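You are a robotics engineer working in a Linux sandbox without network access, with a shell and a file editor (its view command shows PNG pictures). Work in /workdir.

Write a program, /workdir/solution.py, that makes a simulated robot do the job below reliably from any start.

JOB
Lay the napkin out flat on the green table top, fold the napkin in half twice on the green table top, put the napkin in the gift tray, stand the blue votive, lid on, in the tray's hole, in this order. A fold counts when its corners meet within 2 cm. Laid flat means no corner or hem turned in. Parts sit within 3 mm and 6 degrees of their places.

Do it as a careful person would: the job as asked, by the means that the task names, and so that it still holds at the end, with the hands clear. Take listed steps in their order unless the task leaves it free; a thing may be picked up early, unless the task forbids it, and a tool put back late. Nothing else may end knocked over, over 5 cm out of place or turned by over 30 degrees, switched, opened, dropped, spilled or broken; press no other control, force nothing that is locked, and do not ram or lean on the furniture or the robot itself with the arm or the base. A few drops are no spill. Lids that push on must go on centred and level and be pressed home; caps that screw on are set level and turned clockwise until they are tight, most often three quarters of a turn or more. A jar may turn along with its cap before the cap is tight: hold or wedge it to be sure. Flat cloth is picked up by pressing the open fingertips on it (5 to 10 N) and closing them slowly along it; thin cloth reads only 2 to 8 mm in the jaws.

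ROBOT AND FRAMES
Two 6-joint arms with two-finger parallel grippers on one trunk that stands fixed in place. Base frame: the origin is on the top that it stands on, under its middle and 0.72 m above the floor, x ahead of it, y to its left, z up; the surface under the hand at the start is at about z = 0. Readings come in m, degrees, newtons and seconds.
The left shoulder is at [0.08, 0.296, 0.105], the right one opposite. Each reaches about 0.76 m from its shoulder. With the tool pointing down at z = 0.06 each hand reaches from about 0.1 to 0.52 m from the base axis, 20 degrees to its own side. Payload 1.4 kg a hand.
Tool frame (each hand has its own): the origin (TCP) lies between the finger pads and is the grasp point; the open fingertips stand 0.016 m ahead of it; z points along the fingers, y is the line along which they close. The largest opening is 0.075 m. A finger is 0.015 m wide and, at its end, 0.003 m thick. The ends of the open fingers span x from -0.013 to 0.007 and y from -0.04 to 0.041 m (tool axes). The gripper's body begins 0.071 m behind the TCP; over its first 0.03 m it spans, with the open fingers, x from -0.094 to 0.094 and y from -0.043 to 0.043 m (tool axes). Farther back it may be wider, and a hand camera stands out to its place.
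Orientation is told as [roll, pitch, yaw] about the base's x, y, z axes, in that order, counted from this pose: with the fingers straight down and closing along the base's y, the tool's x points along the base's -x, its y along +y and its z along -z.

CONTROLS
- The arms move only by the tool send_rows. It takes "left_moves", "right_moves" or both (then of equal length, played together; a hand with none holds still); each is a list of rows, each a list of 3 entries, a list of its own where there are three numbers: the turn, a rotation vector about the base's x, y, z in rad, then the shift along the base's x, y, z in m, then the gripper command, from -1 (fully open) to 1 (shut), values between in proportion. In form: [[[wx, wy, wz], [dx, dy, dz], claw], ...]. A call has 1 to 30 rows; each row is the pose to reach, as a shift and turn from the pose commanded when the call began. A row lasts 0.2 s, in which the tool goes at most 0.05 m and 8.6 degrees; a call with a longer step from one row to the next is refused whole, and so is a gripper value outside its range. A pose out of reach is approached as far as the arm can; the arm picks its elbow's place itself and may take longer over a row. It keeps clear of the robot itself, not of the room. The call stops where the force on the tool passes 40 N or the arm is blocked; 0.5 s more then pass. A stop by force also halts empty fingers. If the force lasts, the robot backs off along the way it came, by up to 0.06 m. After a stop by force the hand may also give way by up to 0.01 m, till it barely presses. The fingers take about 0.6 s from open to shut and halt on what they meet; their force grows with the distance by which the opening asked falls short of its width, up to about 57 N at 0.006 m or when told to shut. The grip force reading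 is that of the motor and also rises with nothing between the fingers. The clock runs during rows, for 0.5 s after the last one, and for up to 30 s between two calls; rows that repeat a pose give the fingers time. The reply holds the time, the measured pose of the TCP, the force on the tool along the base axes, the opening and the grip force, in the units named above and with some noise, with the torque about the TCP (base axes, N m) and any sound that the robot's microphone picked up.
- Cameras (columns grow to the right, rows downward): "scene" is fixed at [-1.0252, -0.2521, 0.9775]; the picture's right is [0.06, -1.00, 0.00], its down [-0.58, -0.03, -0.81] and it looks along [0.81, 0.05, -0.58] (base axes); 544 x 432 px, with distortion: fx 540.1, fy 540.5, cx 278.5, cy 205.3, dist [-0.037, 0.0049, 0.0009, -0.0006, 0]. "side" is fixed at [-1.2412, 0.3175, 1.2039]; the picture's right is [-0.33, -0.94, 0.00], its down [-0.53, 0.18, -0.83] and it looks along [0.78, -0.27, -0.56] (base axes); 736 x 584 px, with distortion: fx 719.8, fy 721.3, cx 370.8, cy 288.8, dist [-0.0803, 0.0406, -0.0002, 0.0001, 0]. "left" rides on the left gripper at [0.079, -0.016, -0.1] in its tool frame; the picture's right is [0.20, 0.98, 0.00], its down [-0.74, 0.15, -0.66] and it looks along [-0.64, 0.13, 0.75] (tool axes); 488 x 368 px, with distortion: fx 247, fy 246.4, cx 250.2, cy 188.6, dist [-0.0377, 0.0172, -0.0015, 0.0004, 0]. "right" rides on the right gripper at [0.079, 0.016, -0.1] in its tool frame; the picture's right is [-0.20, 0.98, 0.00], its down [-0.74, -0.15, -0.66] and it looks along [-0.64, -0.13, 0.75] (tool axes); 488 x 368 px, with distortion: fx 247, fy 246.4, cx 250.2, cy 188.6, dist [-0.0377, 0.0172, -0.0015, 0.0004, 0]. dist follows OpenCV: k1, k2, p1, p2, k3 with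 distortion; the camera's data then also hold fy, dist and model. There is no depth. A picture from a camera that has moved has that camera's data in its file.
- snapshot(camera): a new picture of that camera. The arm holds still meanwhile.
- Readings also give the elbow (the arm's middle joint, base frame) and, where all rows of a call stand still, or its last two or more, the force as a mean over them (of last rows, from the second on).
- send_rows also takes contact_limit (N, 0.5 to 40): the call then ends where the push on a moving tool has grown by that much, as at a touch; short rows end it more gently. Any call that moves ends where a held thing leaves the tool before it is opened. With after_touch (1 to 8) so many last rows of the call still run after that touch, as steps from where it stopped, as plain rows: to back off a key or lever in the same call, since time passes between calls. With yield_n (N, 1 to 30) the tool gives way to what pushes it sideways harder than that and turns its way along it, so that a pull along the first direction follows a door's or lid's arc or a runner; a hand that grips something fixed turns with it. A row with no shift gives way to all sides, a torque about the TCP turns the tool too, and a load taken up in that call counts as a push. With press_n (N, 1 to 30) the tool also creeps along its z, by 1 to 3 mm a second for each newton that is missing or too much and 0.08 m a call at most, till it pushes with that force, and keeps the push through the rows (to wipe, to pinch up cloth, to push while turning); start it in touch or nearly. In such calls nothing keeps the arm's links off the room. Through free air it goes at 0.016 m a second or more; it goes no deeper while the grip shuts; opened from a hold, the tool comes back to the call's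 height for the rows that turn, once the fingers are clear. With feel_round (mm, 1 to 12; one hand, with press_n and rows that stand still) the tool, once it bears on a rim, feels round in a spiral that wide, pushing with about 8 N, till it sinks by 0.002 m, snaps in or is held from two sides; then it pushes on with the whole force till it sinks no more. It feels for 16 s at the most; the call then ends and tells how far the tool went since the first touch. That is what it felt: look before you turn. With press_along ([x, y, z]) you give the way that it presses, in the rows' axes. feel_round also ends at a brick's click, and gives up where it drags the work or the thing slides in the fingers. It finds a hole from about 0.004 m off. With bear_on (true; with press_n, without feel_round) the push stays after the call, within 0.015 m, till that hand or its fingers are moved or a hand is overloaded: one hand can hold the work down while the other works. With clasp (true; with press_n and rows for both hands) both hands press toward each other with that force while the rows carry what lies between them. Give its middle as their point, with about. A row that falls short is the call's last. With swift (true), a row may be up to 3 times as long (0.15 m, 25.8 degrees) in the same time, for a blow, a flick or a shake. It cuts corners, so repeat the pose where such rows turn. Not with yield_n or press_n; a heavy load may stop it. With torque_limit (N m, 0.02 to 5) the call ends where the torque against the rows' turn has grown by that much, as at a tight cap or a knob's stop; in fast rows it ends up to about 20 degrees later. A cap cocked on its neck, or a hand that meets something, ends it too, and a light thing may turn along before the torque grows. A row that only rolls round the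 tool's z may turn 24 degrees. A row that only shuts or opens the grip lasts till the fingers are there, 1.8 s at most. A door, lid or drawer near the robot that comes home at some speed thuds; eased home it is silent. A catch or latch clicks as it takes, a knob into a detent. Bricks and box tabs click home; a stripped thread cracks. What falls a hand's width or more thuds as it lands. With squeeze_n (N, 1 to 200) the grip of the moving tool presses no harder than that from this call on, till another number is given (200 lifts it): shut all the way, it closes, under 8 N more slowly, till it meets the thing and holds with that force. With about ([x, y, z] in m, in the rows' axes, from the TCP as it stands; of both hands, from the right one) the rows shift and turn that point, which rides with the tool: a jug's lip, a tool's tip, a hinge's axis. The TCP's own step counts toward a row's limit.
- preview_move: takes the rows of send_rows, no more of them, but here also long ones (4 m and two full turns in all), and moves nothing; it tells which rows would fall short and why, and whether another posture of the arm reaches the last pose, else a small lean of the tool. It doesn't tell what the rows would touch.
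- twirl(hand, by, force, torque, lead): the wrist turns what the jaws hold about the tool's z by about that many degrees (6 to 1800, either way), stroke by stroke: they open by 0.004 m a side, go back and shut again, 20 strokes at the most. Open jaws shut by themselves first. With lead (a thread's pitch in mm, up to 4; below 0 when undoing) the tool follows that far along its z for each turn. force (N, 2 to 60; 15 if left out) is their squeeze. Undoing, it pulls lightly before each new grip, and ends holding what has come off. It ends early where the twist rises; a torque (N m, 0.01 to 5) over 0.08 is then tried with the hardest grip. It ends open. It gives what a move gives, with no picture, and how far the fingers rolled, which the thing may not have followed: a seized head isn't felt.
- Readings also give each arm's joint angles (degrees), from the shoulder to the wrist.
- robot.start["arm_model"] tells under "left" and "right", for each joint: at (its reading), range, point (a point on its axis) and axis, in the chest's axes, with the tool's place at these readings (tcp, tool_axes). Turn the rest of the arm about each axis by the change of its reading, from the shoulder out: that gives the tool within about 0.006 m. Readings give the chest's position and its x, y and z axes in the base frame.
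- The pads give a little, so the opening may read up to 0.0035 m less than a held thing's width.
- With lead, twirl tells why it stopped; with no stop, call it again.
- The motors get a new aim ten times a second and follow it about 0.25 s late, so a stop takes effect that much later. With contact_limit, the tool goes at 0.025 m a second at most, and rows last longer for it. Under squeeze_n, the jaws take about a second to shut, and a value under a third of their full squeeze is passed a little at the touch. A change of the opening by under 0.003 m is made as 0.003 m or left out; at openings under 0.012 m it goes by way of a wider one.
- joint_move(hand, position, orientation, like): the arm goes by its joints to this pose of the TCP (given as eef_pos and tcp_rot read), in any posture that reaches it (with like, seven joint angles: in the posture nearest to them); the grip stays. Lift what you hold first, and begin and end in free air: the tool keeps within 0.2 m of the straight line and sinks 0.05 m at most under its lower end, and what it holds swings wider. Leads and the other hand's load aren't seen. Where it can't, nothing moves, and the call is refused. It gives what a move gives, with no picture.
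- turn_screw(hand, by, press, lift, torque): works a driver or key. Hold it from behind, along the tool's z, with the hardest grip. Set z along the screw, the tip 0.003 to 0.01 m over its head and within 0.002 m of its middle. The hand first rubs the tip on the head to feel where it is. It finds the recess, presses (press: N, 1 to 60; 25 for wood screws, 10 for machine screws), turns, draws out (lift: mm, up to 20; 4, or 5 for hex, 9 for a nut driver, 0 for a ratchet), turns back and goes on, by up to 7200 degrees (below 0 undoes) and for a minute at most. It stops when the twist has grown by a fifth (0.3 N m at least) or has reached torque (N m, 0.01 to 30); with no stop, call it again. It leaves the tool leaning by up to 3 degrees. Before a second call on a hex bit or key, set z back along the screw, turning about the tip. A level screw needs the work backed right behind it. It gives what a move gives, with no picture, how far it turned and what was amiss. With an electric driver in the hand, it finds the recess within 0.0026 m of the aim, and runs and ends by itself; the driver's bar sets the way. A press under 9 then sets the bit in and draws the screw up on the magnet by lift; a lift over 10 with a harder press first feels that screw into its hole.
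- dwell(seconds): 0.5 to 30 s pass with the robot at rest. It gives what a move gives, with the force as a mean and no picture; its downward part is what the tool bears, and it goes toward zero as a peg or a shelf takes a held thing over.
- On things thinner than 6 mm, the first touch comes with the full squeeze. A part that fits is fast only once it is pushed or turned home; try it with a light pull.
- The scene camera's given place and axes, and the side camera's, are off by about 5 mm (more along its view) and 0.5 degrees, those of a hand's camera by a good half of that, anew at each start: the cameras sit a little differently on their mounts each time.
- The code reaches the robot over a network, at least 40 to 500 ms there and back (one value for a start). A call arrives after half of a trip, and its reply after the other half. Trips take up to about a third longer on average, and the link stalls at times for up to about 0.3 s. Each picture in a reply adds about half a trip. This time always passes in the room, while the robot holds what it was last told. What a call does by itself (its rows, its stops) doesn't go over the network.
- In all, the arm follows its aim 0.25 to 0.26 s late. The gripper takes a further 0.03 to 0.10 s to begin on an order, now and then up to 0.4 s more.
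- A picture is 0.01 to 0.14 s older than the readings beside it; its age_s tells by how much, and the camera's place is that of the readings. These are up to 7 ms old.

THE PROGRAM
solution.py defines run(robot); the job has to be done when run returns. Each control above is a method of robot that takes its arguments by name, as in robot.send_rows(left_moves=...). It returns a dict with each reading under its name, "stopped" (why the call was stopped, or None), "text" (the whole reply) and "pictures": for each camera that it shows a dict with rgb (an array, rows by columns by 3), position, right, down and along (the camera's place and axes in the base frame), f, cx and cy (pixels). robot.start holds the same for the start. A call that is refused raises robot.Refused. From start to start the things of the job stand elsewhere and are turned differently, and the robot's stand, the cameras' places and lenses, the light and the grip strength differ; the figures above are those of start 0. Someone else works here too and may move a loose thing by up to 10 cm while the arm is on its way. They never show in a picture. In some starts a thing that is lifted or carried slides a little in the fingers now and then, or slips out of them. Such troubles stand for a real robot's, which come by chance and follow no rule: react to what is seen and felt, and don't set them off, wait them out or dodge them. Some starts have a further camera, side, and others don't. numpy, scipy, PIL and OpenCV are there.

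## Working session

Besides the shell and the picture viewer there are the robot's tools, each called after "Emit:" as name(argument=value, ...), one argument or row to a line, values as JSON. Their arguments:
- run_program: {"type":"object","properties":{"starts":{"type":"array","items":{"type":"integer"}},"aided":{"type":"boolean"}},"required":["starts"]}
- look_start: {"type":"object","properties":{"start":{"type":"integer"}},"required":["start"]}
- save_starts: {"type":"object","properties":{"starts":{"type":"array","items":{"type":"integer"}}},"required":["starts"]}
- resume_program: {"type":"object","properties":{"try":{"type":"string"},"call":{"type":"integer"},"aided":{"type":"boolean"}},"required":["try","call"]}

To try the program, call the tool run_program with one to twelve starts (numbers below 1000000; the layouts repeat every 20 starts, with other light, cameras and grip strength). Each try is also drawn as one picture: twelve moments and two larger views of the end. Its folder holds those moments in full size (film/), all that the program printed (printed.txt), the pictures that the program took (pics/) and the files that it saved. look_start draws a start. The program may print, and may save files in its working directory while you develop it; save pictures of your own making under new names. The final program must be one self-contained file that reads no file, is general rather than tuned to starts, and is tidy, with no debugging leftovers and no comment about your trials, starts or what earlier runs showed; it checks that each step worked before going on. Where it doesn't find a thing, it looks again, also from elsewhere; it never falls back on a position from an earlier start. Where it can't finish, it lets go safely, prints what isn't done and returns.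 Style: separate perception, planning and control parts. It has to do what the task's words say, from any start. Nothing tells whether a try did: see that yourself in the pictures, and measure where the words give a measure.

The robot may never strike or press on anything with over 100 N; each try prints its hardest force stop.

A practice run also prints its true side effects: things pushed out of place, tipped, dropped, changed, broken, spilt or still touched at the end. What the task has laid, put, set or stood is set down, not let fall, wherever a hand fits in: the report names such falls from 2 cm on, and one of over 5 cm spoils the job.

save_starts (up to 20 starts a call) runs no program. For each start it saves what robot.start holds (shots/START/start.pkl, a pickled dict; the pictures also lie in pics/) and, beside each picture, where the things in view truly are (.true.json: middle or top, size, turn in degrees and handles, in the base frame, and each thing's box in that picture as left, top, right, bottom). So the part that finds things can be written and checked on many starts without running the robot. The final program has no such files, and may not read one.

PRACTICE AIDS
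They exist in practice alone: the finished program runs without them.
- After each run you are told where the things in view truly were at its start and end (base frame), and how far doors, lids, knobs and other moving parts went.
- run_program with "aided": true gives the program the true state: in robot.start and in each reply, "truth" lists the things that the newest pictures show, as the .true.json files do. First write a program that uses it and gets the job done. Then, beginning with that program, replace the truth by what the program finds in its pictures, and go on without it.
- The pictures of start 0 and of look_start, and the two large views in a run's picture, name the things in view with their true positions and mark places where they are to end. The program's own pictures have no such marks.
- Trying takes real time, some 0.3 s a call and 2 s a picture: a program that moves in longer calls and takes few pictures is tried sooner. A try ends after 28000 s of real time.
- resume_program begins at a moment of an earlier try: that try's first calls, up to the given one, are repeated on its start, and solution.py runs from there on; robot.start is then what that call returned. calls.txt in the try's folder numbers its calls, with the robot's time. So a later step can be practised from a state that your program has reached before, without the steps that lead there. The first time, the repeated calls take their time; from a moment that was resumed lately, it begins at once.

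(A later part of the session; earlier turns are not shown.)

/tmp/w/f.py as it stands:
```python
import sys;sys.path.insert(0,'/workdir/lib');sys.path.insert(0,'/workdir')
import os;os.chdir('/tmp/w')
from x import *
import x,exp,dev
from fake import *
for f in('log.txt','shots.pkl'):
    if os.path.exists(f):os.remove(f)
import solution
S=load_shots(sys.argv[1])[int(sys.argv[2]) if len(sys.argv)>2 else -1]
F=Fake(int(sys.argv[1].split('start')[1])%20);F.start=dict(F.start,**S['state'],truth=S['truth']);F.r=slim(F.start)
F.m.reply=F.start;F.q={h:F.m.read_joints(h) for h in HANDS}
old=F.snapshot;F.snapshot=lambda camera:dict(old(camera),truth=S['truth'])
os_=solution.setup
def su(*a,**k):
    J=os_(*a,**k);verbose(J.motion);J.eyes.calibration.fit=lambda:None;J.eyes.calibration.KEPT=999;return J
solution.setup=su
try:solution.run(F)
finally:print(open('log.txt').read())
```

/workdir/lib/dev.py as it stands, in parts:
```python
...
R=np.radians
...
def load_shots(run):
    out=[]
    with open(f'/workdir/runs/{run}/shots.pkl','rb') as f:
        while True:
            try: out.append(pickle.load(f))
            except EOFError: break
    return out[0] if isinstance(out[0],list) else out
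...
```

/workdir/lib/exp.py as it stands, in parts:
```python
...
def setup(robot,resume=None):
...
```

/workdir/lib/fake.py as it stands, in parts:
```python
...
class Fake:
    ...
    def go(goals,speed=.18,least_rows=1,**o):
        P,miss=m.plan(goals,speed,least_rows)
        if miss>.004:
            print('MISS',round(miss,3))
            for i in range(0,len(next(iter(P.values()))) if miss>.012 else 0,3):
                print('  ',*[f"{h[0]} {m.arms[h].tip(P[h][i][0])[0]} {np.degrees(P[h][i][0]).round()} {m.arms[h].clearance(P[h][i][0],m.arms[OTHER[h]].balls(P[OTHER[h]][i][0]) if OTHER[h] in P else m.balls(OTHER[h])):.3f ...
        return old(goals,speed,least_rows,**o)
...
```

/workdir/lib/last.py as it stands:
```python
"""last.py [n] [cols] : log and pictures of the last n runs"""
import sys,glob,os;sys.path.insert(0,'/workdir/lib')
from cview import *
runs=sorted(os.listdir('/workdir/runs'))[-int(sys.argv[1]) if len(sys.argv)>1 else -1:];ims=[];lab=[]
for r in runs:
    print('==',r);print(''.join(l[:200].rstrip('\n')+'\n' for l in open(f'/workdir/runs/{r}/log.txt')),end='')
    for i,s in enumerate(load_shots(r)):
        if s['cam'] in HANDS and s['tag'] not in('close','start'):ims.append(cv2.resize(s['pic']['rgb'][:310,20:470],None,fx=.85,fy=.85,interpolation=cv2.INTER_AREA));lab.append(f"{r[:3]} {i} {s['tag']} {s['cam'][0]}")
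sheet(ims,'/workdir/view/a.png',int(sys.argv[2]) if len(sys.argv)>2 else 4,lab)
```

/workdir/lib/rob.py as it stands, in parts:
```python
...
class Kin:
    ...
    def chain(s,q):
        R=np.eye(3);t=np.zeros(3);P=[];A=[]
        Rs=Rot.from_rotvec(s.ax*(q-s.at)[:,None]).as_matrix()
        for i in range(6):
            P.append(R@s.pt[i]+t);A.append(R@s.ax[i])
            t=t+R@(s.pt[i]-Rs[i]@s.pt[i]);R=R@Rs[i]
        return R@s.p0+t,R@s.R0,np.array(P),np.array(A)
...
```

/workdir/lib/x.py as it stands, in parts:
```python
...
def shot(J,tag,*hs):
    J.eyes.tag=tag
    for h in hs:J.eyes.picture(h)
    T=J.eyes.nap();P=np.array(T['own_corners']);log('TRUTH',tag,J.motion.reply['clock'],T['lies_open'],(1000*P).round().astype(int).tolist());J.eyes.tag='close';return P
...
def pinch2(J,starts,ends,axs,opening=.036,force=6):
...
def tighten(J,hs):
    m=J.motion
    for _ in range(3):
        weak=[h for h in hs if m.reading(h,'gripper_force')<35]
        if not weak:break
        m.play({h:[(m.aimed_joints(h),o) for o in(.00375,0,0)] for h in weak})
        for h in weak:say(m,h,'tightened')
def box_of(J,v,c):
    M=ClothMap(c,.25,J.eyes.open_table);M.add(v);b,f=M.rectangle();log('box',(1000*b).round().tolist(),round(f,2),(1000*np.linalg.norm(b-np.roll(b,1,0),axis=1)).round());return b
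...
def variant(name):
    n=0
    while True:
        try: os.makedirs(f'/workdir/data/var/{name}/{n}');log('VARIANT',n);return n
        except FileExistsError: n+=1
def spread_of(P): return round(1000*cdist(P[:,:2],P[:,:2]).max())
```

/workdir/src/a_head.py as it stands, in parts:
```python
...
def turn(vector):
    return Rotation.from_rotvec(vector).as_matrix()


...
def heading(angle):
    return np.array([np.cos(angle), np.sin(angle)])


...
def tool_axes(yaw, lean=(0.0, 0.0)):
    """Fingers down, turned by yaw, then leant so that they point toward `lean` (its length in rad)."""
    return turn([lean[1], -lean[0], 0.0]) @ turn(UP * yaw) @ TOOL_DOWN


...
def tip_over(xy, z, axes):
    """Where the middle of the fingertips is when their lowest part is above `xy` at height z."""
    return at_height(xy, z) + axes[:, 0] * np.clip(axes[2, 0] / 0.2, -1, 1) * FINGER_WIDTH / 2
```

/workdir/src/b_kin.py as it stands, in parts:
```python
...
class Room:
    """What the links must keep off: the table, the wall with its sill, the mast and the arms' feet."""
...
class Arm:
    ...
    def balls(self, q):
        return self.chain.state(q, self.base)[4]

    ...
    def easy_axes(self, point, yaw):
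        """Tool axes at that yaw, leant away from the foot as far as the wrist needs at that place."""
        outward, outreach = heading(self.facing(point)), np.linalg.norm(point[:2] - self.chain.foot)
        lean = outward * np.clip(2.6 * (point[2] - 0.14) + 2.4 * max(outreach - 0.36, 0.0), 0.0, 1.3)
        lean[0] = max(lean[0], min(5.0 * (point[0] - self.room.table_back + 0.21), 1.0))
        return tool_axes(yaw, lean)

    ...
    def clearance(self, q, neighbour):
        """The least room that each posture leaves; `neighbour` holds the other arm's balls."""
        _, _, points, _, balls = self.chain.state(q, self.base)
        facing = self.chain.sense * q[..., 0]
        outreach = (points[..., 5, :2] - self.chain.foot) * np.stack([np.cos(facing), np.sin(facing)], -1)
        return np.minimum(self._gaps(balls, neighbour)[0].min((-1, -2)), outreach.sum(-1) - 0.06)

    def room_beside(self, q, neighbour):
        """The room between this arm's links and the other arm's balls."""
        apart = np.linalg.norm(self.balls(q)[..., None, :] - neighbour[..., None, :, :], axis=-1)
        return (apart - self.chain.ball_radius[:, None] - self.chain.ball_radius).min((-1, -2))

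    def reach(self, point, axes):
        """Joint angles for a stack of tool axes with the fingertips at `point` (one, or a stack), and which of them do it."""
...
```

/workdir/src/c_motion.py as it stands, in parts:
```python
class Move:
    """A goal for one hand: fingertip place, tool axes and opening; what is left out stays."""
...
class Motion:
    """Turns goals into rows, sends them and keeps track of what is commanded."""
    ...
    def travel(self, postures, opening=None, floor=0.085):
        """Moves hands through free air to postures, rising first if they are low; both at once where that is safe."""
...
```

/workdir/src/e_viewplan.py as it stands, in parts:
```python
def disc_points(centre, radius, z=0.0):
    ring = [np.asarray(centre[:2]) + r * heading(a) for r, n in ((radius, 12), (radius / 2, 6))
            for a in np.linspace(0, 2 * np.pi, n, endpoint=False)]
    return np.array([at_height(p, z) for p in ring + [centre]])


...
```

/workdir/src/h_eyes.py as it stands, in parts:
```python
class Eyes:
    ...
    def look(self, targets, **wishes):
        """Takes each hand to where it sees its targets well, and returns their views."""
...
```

View /workdir/view/a.png

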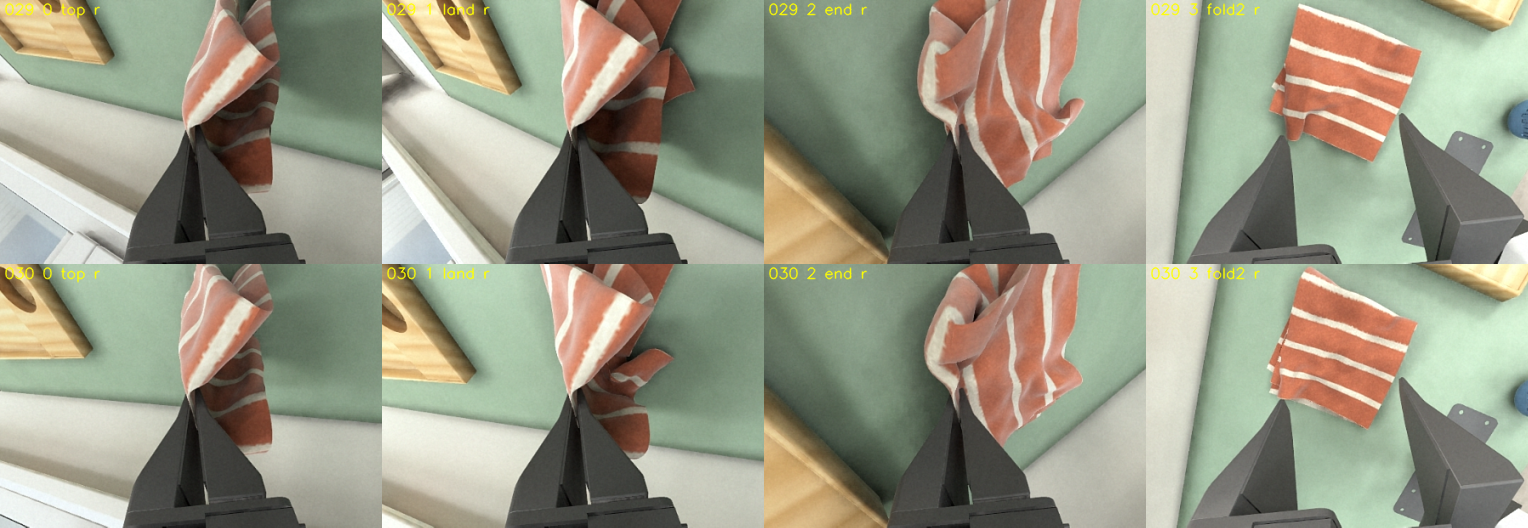

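```bash
cd /workdir; mkdir -p /tmp/w; cat > /tmp/w/s2.py <<'E'
import sys;sys.path.insert(0,'/workdir/lib')
from x import *
from fake import *
F=Fake(4);m=Motion(F,MODEL);room=Room(.448,[a.chain.foot for a in m.arms.values()])
for a in m.arms.values():a.room=room
def opts(h,p,line,out):
    # line: direction of fold line; out: +1 if this hand is at the + end
    A=[];info=[]
    for flip in(0,np.pi):
        for l in R([0,10,20,27,33,38,42]):
            ax=tool_axes(line+flip,-out*heading(line)*l);A.append(ax);info.append((round(np.degrees(flip)),round(np.degrees(l))))
    A=np.array(A);P=np.array([tip_over(p,.004,a) for a in A]);q,ok=m.arms[h].reach(P,A);c=m.arms[h].clearance(q,None)
    ok&=c>0;return q[ok],[i for i,k in zip(info,ok) if k]
for beta in(0,15,30,45,60):
  best=[]
  for cx in np.arange(.14,.3,.02):
    for cy in np.arange(-.16,.17,.04):
      for sg in(1,-1):
        line=R(beta)*sg;c=np.array([cx,cy])
        for far in HANDS:
            near=OTHER[far];qa,ia=opts(far,c+.063*heading(line),line,1);qb,ib=opts(near,c-.063*heading(line),line,-1)
            if len(qa) and len(qb):
                r=m.arms[far].room_beside(qa[:,None],m.arms[near].balls(qb)[None]);i,j=np.unravel_index(r.argmax(),r.shape)
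                best.append((round(r.max(),3),round(cx,2),round(cy,2),sg,far,ia[i],ib[j]))
  best.sort(reverse=True);print(beta)
  for cx in(.14,.18,.22,.26):
      print('   ',[b for b in best if abs(b[1]-cx)<.001][:2])
E
time python /tmp/w/s2.py | sed 's/np.float64//g'
```

```text
0
    [((0.019), (0.14), (0.12), 1, 'right', (180, 27), (0, 27)), ((0.019), (0.14), (0.12), -1, 'right', (180, 27), (0, 27))]
    [((0.014), (0.18), (0.12), 1, 'right', (180, 10), (0, 38)), ((0.014), (0.18), (0.12), -1, 'right', (180, 10), (0, 38))]
    []
    []
15
    [((0.079), (0.14), (0.12), -1, 'right', (180, 42), (0, 42)), ((0.079), (0.14), (-0.12), 1, 'left', (180, 42), (0, 42))]
    [((0.061), (0.18), (0.12), -1, 'right', (180, 33), (0, 42)), ((0.061), (0.18), (-0.12), 1, 'left', (180, 33), (0, 42))]
    [((0.036), (0.22), (0.12), -1, 'right', (180, 20), (0, 42)), ((0.036), (0.22), (0.08), -1, 'right', (180, 20), (0, 42))]
    []
30
    [((0.049), (0.14), (0.12), -1, 'right', (180, 42), (0, 27)), ((0.049), (0.14), (0.08), -1, 'right', (180, 42), (0, 27))]
    [((0.071), (0.18), (0.08), -1, 'right', (180, 38), (0, 42)), ((0.071), (0.18), (-0.08), 1, 'left', (180, 38), (0, 42))]
    [((0.036), (0.22), (0.08), -1, 'right', (180, 20), (0, 42)), ((0.036), (0.22), (0.04), -1, 'right', (180, 20), (0, 42))]
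    []
45
    [((0.022), (0.14), (0.08), -1, 'right', (180, 42), (0, 10)), ((0.022), (0.14), (-0.08), 1, 'left', (180, 42), (0, 10))]
    [((0.079), (0.18), (0.04), -1, 'right', (180, 42), (0, 42)), ((0.079), (0.18), (-0.04), 1, 'left', (180, 42), (0, 42))]
    [((0.049), (0.22), (0.04), -1, 'right', (180, 27), (0, 42)), ((0.049), (0.22), (0.0), 1, 'left', (180, 27), (0, 42))]
    [((0.022), (0.26), (0.04), 1, 'left', (180, 10), (0, 42)), ((0.022), (0.26), (0.04), -1, 'right', (180, 10), (0, 42))]
60
    [((0.022), (0.14), (0.04), -1, 'right', (180, 42), (0, 10)), ((0.022), (0.14), (-0.04), 1, 'left', (180, 42), (0, 10))]
    [((0.089), (0.18), (0.08), 1, 'left', (0, 38), (0, 42)), ((0.089), (0.18), (0.04), 1, 'left', (0, 38), (0, 42))]
    [((0.071), (0.22), (0.0), 1, 'left', (180, 38), (0, 42)), ((0.071), (0.22), (0.0), -1, 'right', (180, 38), (0, 42))]
    [((0.028), (0.26), (0.08), -1, 'right', (180, 20), (0, 38)), ((0.028), (0.26), (-0.08), 1, 'left', (180, 20), (0, 38))]
real	0m9.330s
user	0m9.480s
sys	0m0.036s
```

```bash
cd /workdir && cat > /tmp/w/s3.py <<'E'
import sys;sys.path.insert(0,'/workdir/lib')
from x import *
from fake import *
F=Fake(4);m=Motion(F,MODEL);room=Room(.448,[a.chain.foot for a in m.arms.values()])
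for a in m.arms.values():a.room=room
def opts(h,p,z,line,out,aparts,tilts,back):
    A=[];info=[]
    for flip in(0,np.pi):
      for l in R(aparts):
        for t in R(tilts):
            ax=turn([back[1]*t,-back[0]*t,0])@tool_axes(line+flip,-out*heading(line)*l);A.append(ax);info.append((round(np.degrees(flip)),round(np.degrees(l)),round(np.degrees(t))))
    A=np.array(A);P=np.array([tip_over(p,z,a) for a in A]);q,ok=m.arms[h].reach(P,A);c=m.arms[h].clearance(q,None)
    ok&=c>0;return q[ok],[i for i,k in zip(info,ok) if k]
def pair(c,line,half,z,plus,aparts,tilts,back):
    o=OTHER[plus];qa,ia=opts(plus,c+half*heading(line),z,line,1,aparts,tilts,back);qb,ib=opts(o,c-half*heading(line),z,line,-1,aparts,tilts,back)
    if not(len(qa) and len(qb)):return None
    r=m.arms[plus].room_beside(qa[:,None],m.arms[o].balls(qb)[None]);return r,ia,ib
out=[]
for al in(0,10,20,30,40,50):
  for cx in np.arange(.17,.26,.02):
    for cy in np.arange(-.12,.161,.04):
        c=np.array([cx,cy]);l1=R(90+al);l2=R(al);b=None
        for far in HANDS:
            r=pair(c,l2,.06,.004,far,[10,20,27,33,38],[0],[0,0])
            if r and (b is None or r[0].max()>b[0]):
                i,j=np.unravel_index(r[0].argmax(),r[0].shape);b=(round(r[0].max(),3),far,r[1][i],r[2][j])
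        if b is None or b[0]<.02:continue
        for d in(-1,1):
            tr=d*heading(l2)
            e=pair(c+.08*tr,l1,.138,.012,L,[-15,0,15,30],[0,15,25,35],-tr);s=pair(c-.095*tr,l1,.138,.16,L,[-15,0,15,30],[-40,-20,0,20,40],-tr)
            if e and s and e[0].max()>.01 and s[0].max()>.01:
                t=max(min(a[2],k[2]) for i,a in enumerate(e[1]) for j,k in enumerate(e[2]) if e[0][i,j]>.01)
                print(al,round(cx,2),round(cy,2),'dir',d,'tilt',t,b)
E
time python /tmp/w/s3.py | sed 's/np.float64//g' > /tmp/w/s3.txt; wc -l /tmp/w/s3.txt; grep -v "tilt 0" /tmp/w/s3.txt | head -70
```

```text
2 /tmp/w/s3.txt
real	0m5.495s
user	0m5.658s
sys	0m0.040s
```

```bash
cd /workdir && cat /tmp/w/s3.txt; sed -i 's/^            if e and s and.*/            if al in(20,30) and abs(cx-.19)<.03:print("#",al,round(cx,2),round(cy,2),d,bool(e),bool(s),b)\n&/' /tmp/w/s3.py; python /tmp/w/s3.py | sed 's/np.float64//g' | head -70
```

```text
30 0.17 -0.04 dir 1 tilt 0 ((0.035), 'left', (180, 38, 0), (0, 27, 0))
30 0.17 0.0 dir 1 tilt 0 ((0.022), 'left', (180, 38, 0), (0, 20, 0))
# 20 0.17 -0.12 -1 False True ((0.057), 'left', (180, 38, 0), (0, 38, 0))
# 20 0.17 -0.12 1 True False ((0.057), 'left', (180, 38, 0), (0, 38, 0))
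# 20 0.17 -0.08 -1 False True ((0.057), 'left', (180, 38, 0), (0, 38, 0))
# 20 0.17 -0.08 1 True False ((0.057), 'left', (180, 38, 0), (0, 38, 0))
# 20 0.17 -0.04 -1 False True ((0.035), 'left', (180, 38, 0), (0, 27, 0))
# 20 0.17 -0.04 1 True False ((0.035), 'left', (180, 38, 0), (0, 27, 0))
# 20 0.19 -0.12 -1 False True ((0.047), 'left', (180, 33, 0), (0, 38, 0))
# 20 0.19 -0.12 1 True False ((0.047), 'left', (180, 33, 0), (0, 38, 0))
# 20 0.19 -0.08 -1 False True ((0.047), 'left', (180, 33, 0), (0, 38, 0))
# 20 0.19 -0.08 1 True False ((0.047), 'left', (180, 33, 0), (0, 38, 0))
# 20 0.19 -0.04 -1 False True ((0.035), 'left', (180, 27, 0), (0, 38, 0))
# 20 0.19 -0.04 1 True False ((0.035), 'left', (180, 27, 0), (0, 38, 0))
# 20 0.21 -0.12 -1 False True ((0.035), 'left', (180, 27, 0), (0, 38, 0))
# 20 0.21 -0.12 1 False False ((0.035), 'left', (180, 27, 0), (0, 38, 0))
# 20 0.21 -0.08 -1 False True ((0.042), 'left', (180, 20, 0), (180, 38, 0))
# 20 0.21 -0.08 1 False False ((0.042), 'left', (180, 20, 0), (180, 38, 0))
# 20 0.21 -0.04 -1 False True ((0.022), 'left', (180, 20, 0), (0, 38, 0))
# 20 0.21 -0.04 1 False True ((0.022), 'left', (180, 20, 0), (0, 38, 0))
# 30 0.17 -0.08 -1 False True ((0.057), 'left', (180, 38, 0), (0, 38, 0))
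# 30 0.17 -0.08 1 True False ((0.057), 'left', (180, 38, 0), (0, 38, 0))
# 30 0.17 -0.04 -1 False True ((0.035), 'left', (180, 38, 0), (0, 27, 0))
# 30 0.17 -0.04 1 True True ((0.035), 'left', (180, 38, 0), (0, 27, 0))
30 0.17 -0.04 dir 1 tilt 0 ((0.035), 'left', (180, 38, 0), (0, 27, 0))
# 30 0.17 0.0 -1 False True ((0.022), 'left', (180, 38, 0), (0, 20, 0))
# 30 0.17 0.0 1 True True ((0.022), 'left', (180, 38, 0), (0, 20, 0))
30 0.17 0.0 dir 1 tilt 0 ((0.022), 'left', (180, 38, 0), (0, 20, 0))
# 30 0.19 -0.08 -1 False True ((0.047), 'left', (180, 33, 0), (0, 38, 0))
# 30 0.19 -0.08 1 False False ((0.047), 'left', (180, 33, 0), (0, 38, 0))
# 30 0.19 -0.04 -1 False True ((0.047), 'left', (180, 33, 0), (0, 38, 0))
# 30 0.19 -0.04 1 False True ((0.047), 'left', (180, 33, 0), (0, 38, 0))
# 30 0.19 0.0 -1 False True ((0.047), 'left', (180, 33, 0), (0, 38, 0))
# 30 0.19 0.0 1 False True ((0.047), 'left', (180, 33, 0), (0, 38, 0))
# 30 0.21 -0.08 -1 False True ((0.035), 'left', (180, 27, 0), (0, 38, 0))
# 30 0.21 -0.08 1 False True ((0.035), 'left', (180, 27, 0), (0, 38, 0))
# 30 0.21 -0.04 -1 False True ((0.035), 'left', (180, 27, 0), (0, 38, 0))
# 30 0.21 -0.04 1 False True ((0.035), 'left', (180, 27, 0), (0, 38, 0))
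# 30 0.21 0.0 -1 False True ((0.035), 'left', (180, 27, 0), (0, 38, 0))
# 30 0.21 0.0 1 False True ((0.035), 'left', (180, 27, 0), (0, 38, 0))
```

```bash
cd /workdir && cat > /tmp/w/s4.py <<'E'
import sys;sys.path.insert(0,'/workdir/lib')
from x import *
from fake import *
F=Fake(4);m=Motion(F,MODEL);room=Room(.448,[a.chain.foot for a in m.arms.values()])
for a in m.arms.values():a.room=room
def opts(h,p,z,line,out,aparts,tilts,yaws):
    I=np.array(list(itertools.product((0,180),aparts,tilts,yaws)));back=heading(line+np.pi/2)
    A=np.array([turn([back[1]*R(t),-back[0]*R(t),0])@tool_axes(line+R(f+y),-out*heading(line+R(y))*R(l)) for f,l,t,y in I])
    P=np.array([tip_over(p,z,a) for a in A]);q,ok=m.arms[h].reach(P,A);ok&=m.arms[h].clearance(q,None)>0
    return q[ok],I[ok]
AP=[-30,-20,-10,0,10,20,27,33,38]
for al in(0,10,20):
  for cx in(.22,.235,.25):
    for cy in(0,-.04,-.08):
        c=np.array([cx,cy]);line=R(al);res=[]
        for far in HANDS:
            near=OTHER[far];P={far:c+.06*heading(line),near:c-.06*heading(line)};O={far:1,near:-1}
            for first in HANDS:
                sec=OTHER[first]
                if not len(opts(first,P[first],.004,line,O[first],AP,[0],[0])[0]):continue
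                qa,ia=opts(first,P[first],.012,line,O[first],AP,[-45,-30,-15,0,15,30,45],[-15,0,15]);qb,ib=opts(sec,P[sec],.004,line,O[sec],AP,[0],[-10,0,10])
                if len(qa) and len(qb):
                    r=m.arms[first].room_beside(qa[:,None],m.arms[sec].balls(qb)[None]);i,j=np.unravel_index(r.argmax(),r.shape)
                    res.append((round(r.max(),3),'far',far,'first',first,ia[i].tolist(),ib[j].tolist()))
        print(al,cx,cy,sorted(res,reverse=True)[:1])
E
time python /tmp/w/s4.py | sed 's/np.float64//g'
```

```text
0 0.22 0 [((0.013), 'far', 'right', 'first', 'right', [0, -10, 45, 15], [180, 10, 0, 0])]
0 0.22 -0.04 [((0.014), 'far', 'left', 'first', 'right', [180, 20, 45, -15], [180, -10, 0, 0])]
0 0.22 -0.08 [((0.044), 'far', 'left', 'first', 'left', [180, 20, -45, 15], [0, 38, 0, 10])]
0 0.235 0 [((0.004), 'far', 'right', 'first', 'right', [0, -20, 45, 15], [180, 10, 0, -10])]
0 0.235 -0.04 [((0.013), 'far', 'right', 'first', 'right', [0, -20, 45, 15], [180, 20, 0, -10])]
0 0.235 -0.08 [((0.027), 'far', 'left', 'first', 'left', [180, 10, -45, 15], [0, 38, 0, 10])]
0 0.25 0 [((0.013), 'far', 'right', 'first', 'right', [0, -20, 45, 15], [180, 20, 0, -10])]
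0 0.25 -0.04 [((0.015), 'far', 'right', 'first', 'right', [0, -20, 45, 15], [180, 27, 0, -10])]
0 0.25 -0.08 [((0.017), 'far', 'right', 'first', 'right', [0, -20, 45, 15], [180, 33, 0, -10])]
10 0.22 0 [((0.024), 'far', 'left', 'first', 'right', [0, 33, 30, 15], [180, 20, 0, 10])]
10 0.22 -0.04 [((0.056), 'far', 'left', 'first', 'left', [180, 27, -45, 15], [0, 38, 0, 10])]
10 0.22 -0.08 [((0.056), 'far', 'left', 'first', 'left', [180, 27, -45, 15], [0, 38, 0, 10])]
10 0.235 0 [((0.013), 'far', 'right', 'first', 'right', [0, -10, -15, -15], [180, 20, 0, -10])]
10 0.235 -0.04 [((0.044), 'far', 'left', 'first', 'left', [180, 20, -45, 15], [0, 38, 0, 10])]
10 0.235 -0.08 [((0.052), 'far', 'left', 'first', 'left', [180, 20, -45, 15], [180, 38, 0, 10])]
10 0.25 0 [((0.011), 'far', 'left', 'first', 'left', [0, -10, -45, 15], [180, 20, 0, 0])]
10 0.25 -0.04 [((0.027), 'far', 'left', 'first', 'left', [180, 10, -45, 15], [0, 38, 0, 10])]
10 0.25 -0.08 [((0.039), 'far', 'left', 'first', 'left', [0, -10, -45, -15], [180, 38, 0, 10])]
20 0.22 0 [((0.056), 'far', 'left', 'first', 'left', [180, 27, -45, 15], [0, 38, 0, 10])]
20 0.22 -0.04 [((0.056), 'far', 'left', 'first', 'left', [180, 27, -45, 15], [0, 38, 0, 10])]
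20 0.22 -0.08 [((0.068), 'far', 'left', 'first', 'left', [180, 33, -30, 15], [180, 38, 0, 0])]
20 0.235 0 [((0.056), 'far', 'left', 'first', 'left', [180, 27, -45, 15], [0, 38, 0, 10])]
20 0.235 -0.04 [((0.056), 'far', 'left', 'first', 'left', [180, 27, -45, 15], [0, 38, 0, 10])]
20 0.235 -0.08 [((0.066), 'far', 'left', 'first', 'left', [180, 27, -45, 15], [180, 38, 0, 0])]
20 0.25 0 [((0.044), 'far', 'left', 'first', 'left', [180, 20, -45, 15], [0, 38, 0, 10])]
20 0.25 -0.04 [((0.066), 'far', 'left', 'first', 'left', [180, 27, -45, 15], [180, 38, 0, 0])]
20 0.25 -0.08 [((0.066), 'far', 'left', 'first', 'left', [180, 27, -45, 15], [180, 38, 0, 0])]
real	0m6.771s
user	0m6.809s
sys	0m0.138s
```

```bash
cd /workdir && cat > solution.py <<'E'
import sys; sys.path.insert(0,'/workdir/lib')
from x import *
def run(robot):
    J=setup(robot,'013_start4');m,e,H=J.motion,J.eyes,J.hands;e.tag='close';h=Rr
    n=variant('a');x=[.248,.272][n%2];c=np.array([x,-.004])
    p=np.array([.2,.42,.17]);m.travel({L:m.arms[L].reach(p,m.arms[L].easy_axes(p,.7)[None])[0][0]})
    ax=m.arms[h].easy_axes(np.array([x,0,0.]),0)
    pinch2(J,{h:c},{h:c},{h:ax},opening=.05);tighten(J,[h])
    mv=lambda y,z,l=0:Move([x,y,z],tool_axes(0,[0,l]))
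    m.go({h:[mv(.0,.1),mv(.1,.165,.2)]},speed=.15,rest=2);shot(J,'top',h)
    m.go({h:[mv(.08,.15,.1),mv(-.04,.125)]},speed=.15);shot(J,'brush',h)
    m.go({h:[mv(-.16,.10)]},speed=.15);shot(J,'brush2',h)
    m.go({h:[mv(-.30,.027,.3),mv(-.325,.014,.6)]},speed=.15);shot(J,'end',h)
    m.go({h:Move(m.aim(h)[0]-[0,.012,0],opening=.03)},least_rows=4)
    m.go({h:Move(m.aim(h)[0]+[0,-.03,.06])})
    e.tag='fold2';v=e.look({h:disc_points([.25,-.26],.11)})[0];log(spread_of(shot(J,'fold2')));b=box_of(J,v,[x,-.26])
E
python /tmp/w/f.py 023_start4 2>&1 | tail -20|cut -c1-100; rm -rf data/var
```

```text
VARIANT 2
down right 363.4 aim [ 0.251 -0.004  0.006] tip [ 0.251 -0.004  0.006] F [0.3, -1.3, -1.0] open 0.05
pinched right 366.5 aim [ 0.251 -0.004  0.006] tip [ 0.251 -0.004  0.006] F [0.3, -1.3, -1.0] open 0
tightened right 367.8 aim [ 0.251 -0.004  0.006] tip [ 0.251 -0.004  0.006] F [0.3, -1.3, -1.0] open
tightened right 369.1 aim [ 0.251 -0.004  0.006] tip [ 0.251 -0.004  0.006] F [0.3, -1.3, -1.0] open
tightened right 370.4 aim [ 0.251 -0.004  0.006] tip [ 0.251 -0.004  0.006] F [0.3, -1.3, -1.0] open
TRUTH top 373.1 0.33 [[230, -95, 1], [249, 101, 4], [356, -19, 1], [348, -7, 1]]
TRUTH brush 375.2 0.33 [[230, -95, 1], [249, 101, 4], [356, -19, 1], [348, -7, 1]]
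TRUTH brush2 376.9 0.33 [[230, -95, 1], [249, 101, 4], [356, -19, 1], [348, -7, 1]]
TRUTH end 380.2 0.33 [[230, -95, 1], [249, 101, 4], [356, -19, 1], [348, -7, 1]]
TRUTH fold2 387.7 0.33 [[230, -95, 1], [249, 101, 4], [356, -19, 1], [348, -7, 1]]
197
box [[101.0, -142.0], [158.0, -219.0], [274.0, -132.0], [217.0, -55.0]] 0.52 [145.  96. 145.  96.]
```

Emit:
resume_program(
  try="023_start4",
  call=133,
  aided=true,
)

```text
start 4: the program ran to its end; ended at 350 s after 16 calls; force stops 0; side effects: none; picture: runs/031_start4/film.png
truly, at the start (base frame, m): napkin middle [0.128, -0.039, 0.018], its own corners [[0.075, 0.053, 0.001], [0.171, 0.023, 0.004], [0.099, -0.104, 0.029], [0.119, 0.004, 0.044]], 22% lying open; green table top top [0.199, -0.32, 0.0], turned 90.0 degrees; gift tray top [0.21, -0.707, 0.005], turned 90.0 degrees; votive candle middle [0.012, -0.444, 0.027], turned 179.0 degrees; votive lid middle [0.015, -0.761, 0.015], turned 158.0 degrees; gift tray middle [0.21, -0.67, 0.014], turned -90.0 degrees; door lever middle [0.472, 0.561, 0.301], turned to -0.0 degrees (shut 0.0, open 40.0)
truly, at the end (base frame, m): napkin middle [0.253, -0.262, 0.007], its own corners [[0.325, -0.172, 0.003], [0.321, -0.189, 0.006], [0.326, -0.19, 0.006], [0.294, -0.233, 0.001]], 27% lying open; green table top top [0.199, -0.32, 0.0], turned 90.0 degrees; gift tray top [0.21, -0.707, 0.005], turned 90.0 degrees; votive candle middle [0.012, -0.444, 0.027], turned 179.0 degrees; votive lid middle [0.015, -0.761, 0.015], turned 158.0 degrees; door lever middle [0.472, 0.561, 0.301], turned to -0.0 degrees (shut 0.0, open 40.0); gift tray middle [0.21, -0.67, 0.014], turned -90.0 degrees
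truly, parts that move: door lever turns from 0 (shut) to 40 (open) degrees: -0 at the start, -0 to -0 on the way, -0 at the end
```

Emit:
resume_program(
  try="023_start4",
  call=133,
  aided=true,
)

```text
start 4: the program ran to its end; ended at 349 s after 16 calls; force stops 0; side effects: none; picture: runs/032_start4/film.png
truly, at the start (base frame, m): napkin middle [0.128, -0.039, 0.018], its own corners [[0.075, 0.053, 0.001], [0.171, 0.023, 0.004], [0.099, -0.104, 0.029], [0.119, 0.004, 0.044]], 22% lying open; green table top top [0.199, -0.32, 0.0], turned 90.0 degrees; gift tray top [0.21, -0.707, 0.005], turned 90.0 degrees; votive candle middle [0.012, -0.444, 0.027], turned 179.0 degrees; votive lid middle [0.015, -0.761, 0.015], turned 158.0 degrees; gift tray middle [0.21, -0.67, 0.014], turned -90.0 degrees; door lever middle [0.472, 0.561, 0.301], turned to -0.0 degrees (shut 0.0, open 40.0)
truly, at the end (base frame, m): napkin middle [0.266, -0.254, 0.01], its own corners [[0.34, -0.193, 0.001], [0.336, -0.185, 0.008], [0.343, -0.185, 0.003], [0.347, -0.212, 0.001]], 24% lying open; green table top top [0.199, -0.32, 0.0], turned 90.0 degrees; gift tray top [0.21, -0.707, 0.005], turned 90.0 degrees; votive candle middle [0.012, -0.444, 0.027], turned 179.0 degrees; votive lid middle [0.015, -0.761, 0.015], turned 158.0 degrees; door lever middle [0.472, 0.561, 0.301], turned to -0.0 degrees (shut 0.0, open 40.0); gift tray middle [0.21, -0.67, 0.014], turned -90.0 degrees
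truly, parts that move: door lever turns from 0 (shut) to 40 (open) degrees: -0 at the start, -0 to -0 on the way, -0 at the end
```

```bash
cd /workdir; python lib/last.py 2 5
```

```text
== 031_start4
VARIANT 0
down right 323.6 aim [ 0.251 -0.004  0.006] tip [ 0.252 -0.005  0.008] F [0.4, 2.0, 1.2] open 0.049 0.0 
pinched right 327.9 aim [ 0.249 -0.002  0.003] tip [ 0.249 -0.002  0.003] F [-0.7, -1.5, 5.8] open 0.002 40.2 
TRUTH top 330.9 0.08 [[302, 74, 1], [313, 103, 20], [314, 102, 21], [291, 57, 19]]
TRUTH brush 334.1 0.14 [[318, 34, 1], [313, 24, 4], [320, 27, 3], [282, -24, 1]]
TRUTH brush2 336.9 0.18 [[324, -59, 1], [320, -73, 4], [326, -71, 4], [291, -120, 3]]
TRUTH end 341.3 0.26 [[325, -173, 3], [321, -190, 6], [326, -190, 6], [294, -234, 1]]
TRUTH fold2 349.0 0.27 [[325, -172, 3], [321, -189, 6], [326, -190, 6], [294, -233, 1]]
68
box [[166.0, -349.0], [333.0, -349.0], [333.0, -166.0], [166.0, -166.0]] 0.8 [183. 167. 183. 167.]
== 032_start4
VARIANT 1
down right 323.1 aim [ 0.279 -0.004  0.007] tip [ 0.281 -0.005  0.009] F [-0.3, -0.5, 0.7] open 0.049 0.0 
pinched right 327.8 aim [ 0.28  -0.005  0.004] tip [ 0.28  -0.005  0.004] F [1.0, 1.1, 8.3] open 0.0022 53.7 
TRUTH top 330.7 0.09 [[305, 82, 11], [320, 113, 18], [321, 114, 16], [314, 75, 27]]
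TRUTH brush 333.9 0.16 [[327, 21, 1], [323, 31, 1], [332, 30, 1], [330, -4, 1]]
TRUTH brush2 336.7 0.18 [[336, -77, 1], [333, -67, 2], [341, -68, 1], [341, -100, 1]]
TRUTH end 340.4 0.23 [[340, -193, 1], [336, -186, 8], [342, -186, 4], [346, -213, 1]]
TRUTH fold2 348.0 0.24 [[340, -193, 1], [336, -185, 8], [343, -185, 3], [347, -212, 1]]
29
box [[161.0, -324.0], [325.0, -349.0], [351.0, -177.0], [187.0, -152.0]] 0.83 [174. 166. 174. 166.]
```

View /workdir/view/a.png

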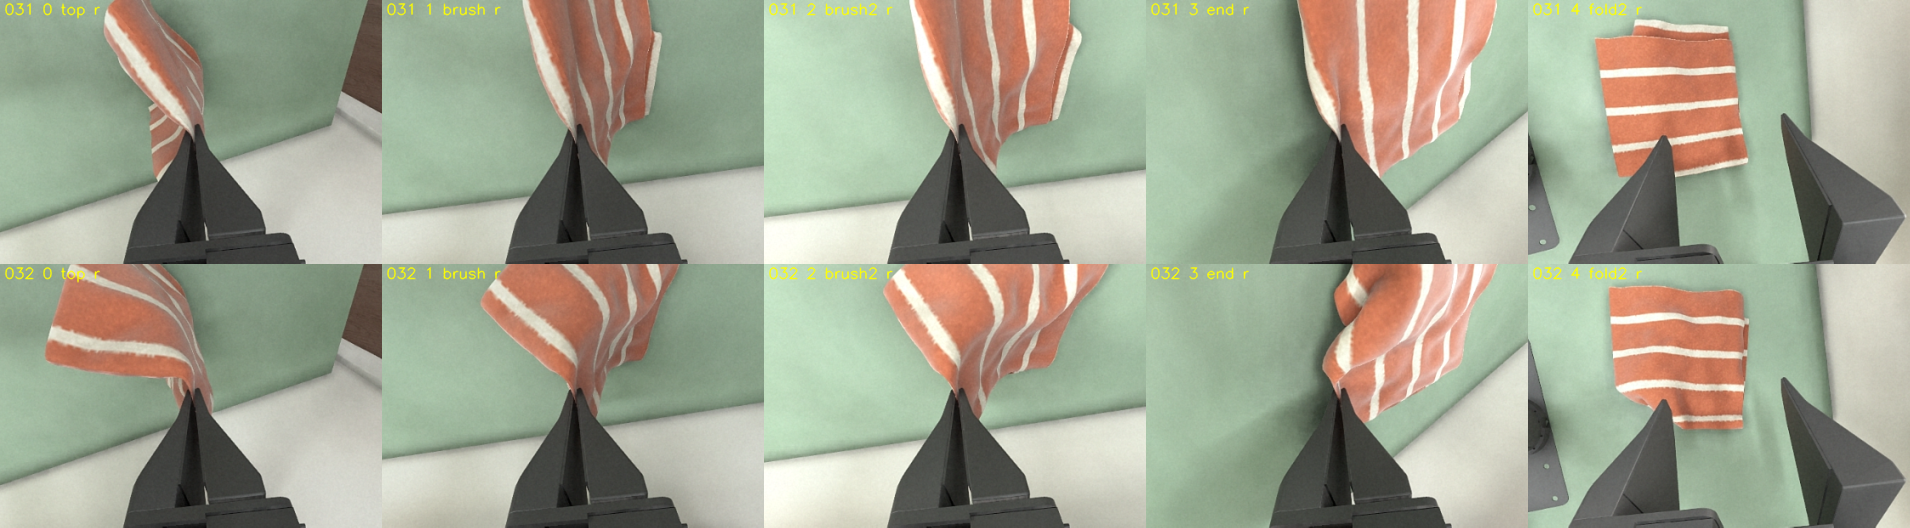

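```bash
cd /workdir
cat runs/023_start4/solution.py; cut -c1-170 runs/023_start4/log.txt; grep TRUTH runs/021_start4/log.txt | tail -3; python - <<'E'
import sys;sys.path.insert(0,'lib')
from dev import *
for i,s in enumerate(load_shots('021_start4')):print(i,s['cam'],s['tag'],s['state']['clock'],end='; ')
print(np.array(MODEL['left']['range']).tolist())
E
grep -n "" runs/021_start4/calls.txt | sed -n '115,124p' | cut -c1-120
```

```text
import sys; sys.path.insert(0,'/workdir/lib')
from x import *
def run(robot):
    J=setup(robot,'013_start4');m,e,H=J.motion,J.eyes,J.hands;e.tag='close'
    P=np.array(e.nap()['own_corners'])[:,:2];P[2,0]+=.02
    a,b=(P[1]+P[2])/2,(P[0]+P[3])/2;d=unit(a-b);line=bearing(d);near=heading(line+np.pi/2);bias=.003
    pts={L:a-.018*d+bias*near,Rr:b+.018*d+bias*near};yaws={L:line-np.pi,Rr:line};AP=-.25;log(pts)
    pinch2(J,pts,pts,{h:lean_axes(yaws[h],AP,(0,0)) for h in HANDS});log(m.aim(L)[1][:,2])
    t={h:m.tip(h)[0] for h in HANDS};c0=(t[L]+t[Rr])[:2]/2;half=np.linalg.norm(t[L]-t[Rr])/2+.003
    def at(c,z,sw=0,lean=0):
        return {h:Move(at_height(c+SIGN[h]*half*heading(line+sw),z),lean_axes(yaws[h]+sw,AP,heading(line+sw-np.pi/2)*lean)) for h in HANDS}
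    def thru(*st,**o):return m.go({h:[s[h] for s in st] for h in HANDS},**o)
    sw=R(90)-line;X=lambda x:np.array([x,0.])
    thru(at(c0,.1),at(X(.27),.165,sw,.3),at(X(.365),.16,sw,.65),speed=.15,rest=2);shot(J,'top',L)
    thru(at(X(.33),.125,sw,.6),at(X(.205),.025,sw,.6),at(X(.18),.012,sw,.6),speed=.15);shot(J,'end',L,Rr)
    for h in HANDS:say(m,h);log(m.tip(h)[1][:,2])
    m.go({h:Move(m.aim(h)[0]-[.012,0,0],opening=.024) for h in HANDS},least_rows=4)
    m.go({h:Move(m.aim(h)[0]+[-.03,0,.06]) for h in HANDS})
    P=both_views(J,'fold1',(.26,0),.12)[:,:2]
    H.park(L)
    c=np.array([P[:,0].mean()-.077,P[:,1].mean()+.007]);log(c)
    pinch2(J,{Rr:c},{Rr:c},{Rr:tool_axes(0)},opening=.06)
    mv=lambda y,z,ax=None,x=c[0]:Move([x,y,z],m.arms[Rr].easy_axes(np.array([x,y,z]),0) if ax is None else ax)
    m.go({Rr:[mv(c[1],.1),mv(c[1]+.02,.16),mv(.06,.16)]},speed=.12,rest=2);shot(J,'top',Rr)
    m.go({Rr:[mv(.03,.125),mv(-.10,.027,tool_axes(0,[0,.55])),mv(-.125,.014,tool_axes(0,[0,.6]))]},speed=.15);shot(J,'end',Rr)
    m.go({Rr:Move(m.aim(Rr)[0]-[0,.012,0],opening=.03)},least_rows=4)
    m.go({Rr:Move(m.aim(Rr)[0]+[0,-.03,.06])})
    e.tag='fold2';e.look({Rr:disc_points([c[0],-.05],.1)});shot(J,'fold2',Rr)
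{'left': array([0.223, 0.143]), 'right': array([ 0.225, -0.133])}
down left 287.9 aim [0.223 0.136 0.008] tip [0.223 0.135 0.007] F [1.6, -0.6, 0.9] open 0.0358 0.0 
down right 287.9 aim [ 0.225 -0.126  0.008] tip [ 0.225 -0.126  0.009] F [0.2, -0.3, 0.7] open 0.0348 0.1 
pinched left 292.7 aim [0.225 0.135 0.004] tip [0.225 0.135 0.004] F [1.1, -0.6, 5.6] open 0.0016 54.2 
pinched right 292.7 aim [ 0.225 -0.124  0.004] tip [ 0.225 -0.124  0.004] F [0.0, -0.5, 8.6] open 0.0016 43.2 
[ 0.007 -0.25  -0.968]
TRUTH top 296.6 0.1 [[358, -162, 23], [369, 148, 8], [370, 158, 18], [374, -154, 11]]
TRUTH end 300.3 0.5 [[314, -167, 4], [327, 149, 1], [324, 157, 1], [326, -157, 4]]
 left 300.3 aim [0.18  0.132 0.012] tip [0.179 0.133 0.012] F [0.4, 1.7, -0.9] open 0.0016 53.8 
[ 0.388 -0.242 -0.889]
 right 300.3 aim [ 0.18  -0.133  0.012] tip [ 0.182 -0.133  0.011] F [1.8, 0.2, 0.7] open 0.0016 43.7 
[ 0.394  0.242 -0.887]
TRUTH fold1 308.6 0.51 [[315, -167, 4], [327, 149, 1], [324, 157, 1], [326, -156, 4]] [ 16. 316.   9. 313.]
[0.246 0.003]
down right 323.2 aim [0.246 0.003 0.006] tip [0.245 0.001 0.006] F [-0.1, -0.2, 1.0] open 0.06 0.1 
pinched right 336.9 aim [0.243 0.    0.003] tip [0.243 0.    0.003] F [1.7, 0.8, 9.1] open 0.0074 38.7 
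TRUTH top 340.3 0.21 [[237, -75, 4], [302, 130, 4], [342, 58, 47], [347, 35, 37]]
TRUTH end 343.9 0.32 [[230, -96, 1], [249, 101, 3], [356, -19, 1], [348, -7, 1]]
TRUTH fold2 354.9 0.33 [[230, -95, 1], [249, 101, 4], [356, -19, 1], [348, -7, 1]]
TRUTH ready 263.7 0.12 [[384, -98, 262], [379, 126, 261], [405, 162, 27], [382, -145, 16]]
TRUTH laid 269.0 0.9 [[73, -128, 1], [70, 130, 1], [360, 163, 1], [384, -147, 4]]
TRUTH A 278.4 0.96 [[71, -155, 1], [72, 159, 1], [360, 163, 1], [385, -147, 4]] [314. 314. 288. 311.]
0 scene hang 244.8; 1 scene hang+2 244.8; 2 scene wider 0.01 250.7; 3 scene wider 0.02 253.0; 4 scene updown 256.6; 5 scene shaken 260.2; 6 scene ready 263.7; 7 scene laid 269.0; 8 left A 278.4; 9 right A 278.4; [[-148.0, 173.0], [-88.0, 118.0], [0.0, 0.0], [2.0, 175.0], [-88.0, 88.0], [2.0, 178.0], [-118.0, 118.0]]
115:115 269.0 s send_rows
116:116 269.4 s snapshot
117:117 273.6 s send_rows
118:118 278.4 s send_rows
119:119 278.9 s snapshot
120:120 279.7 s snapshot
```

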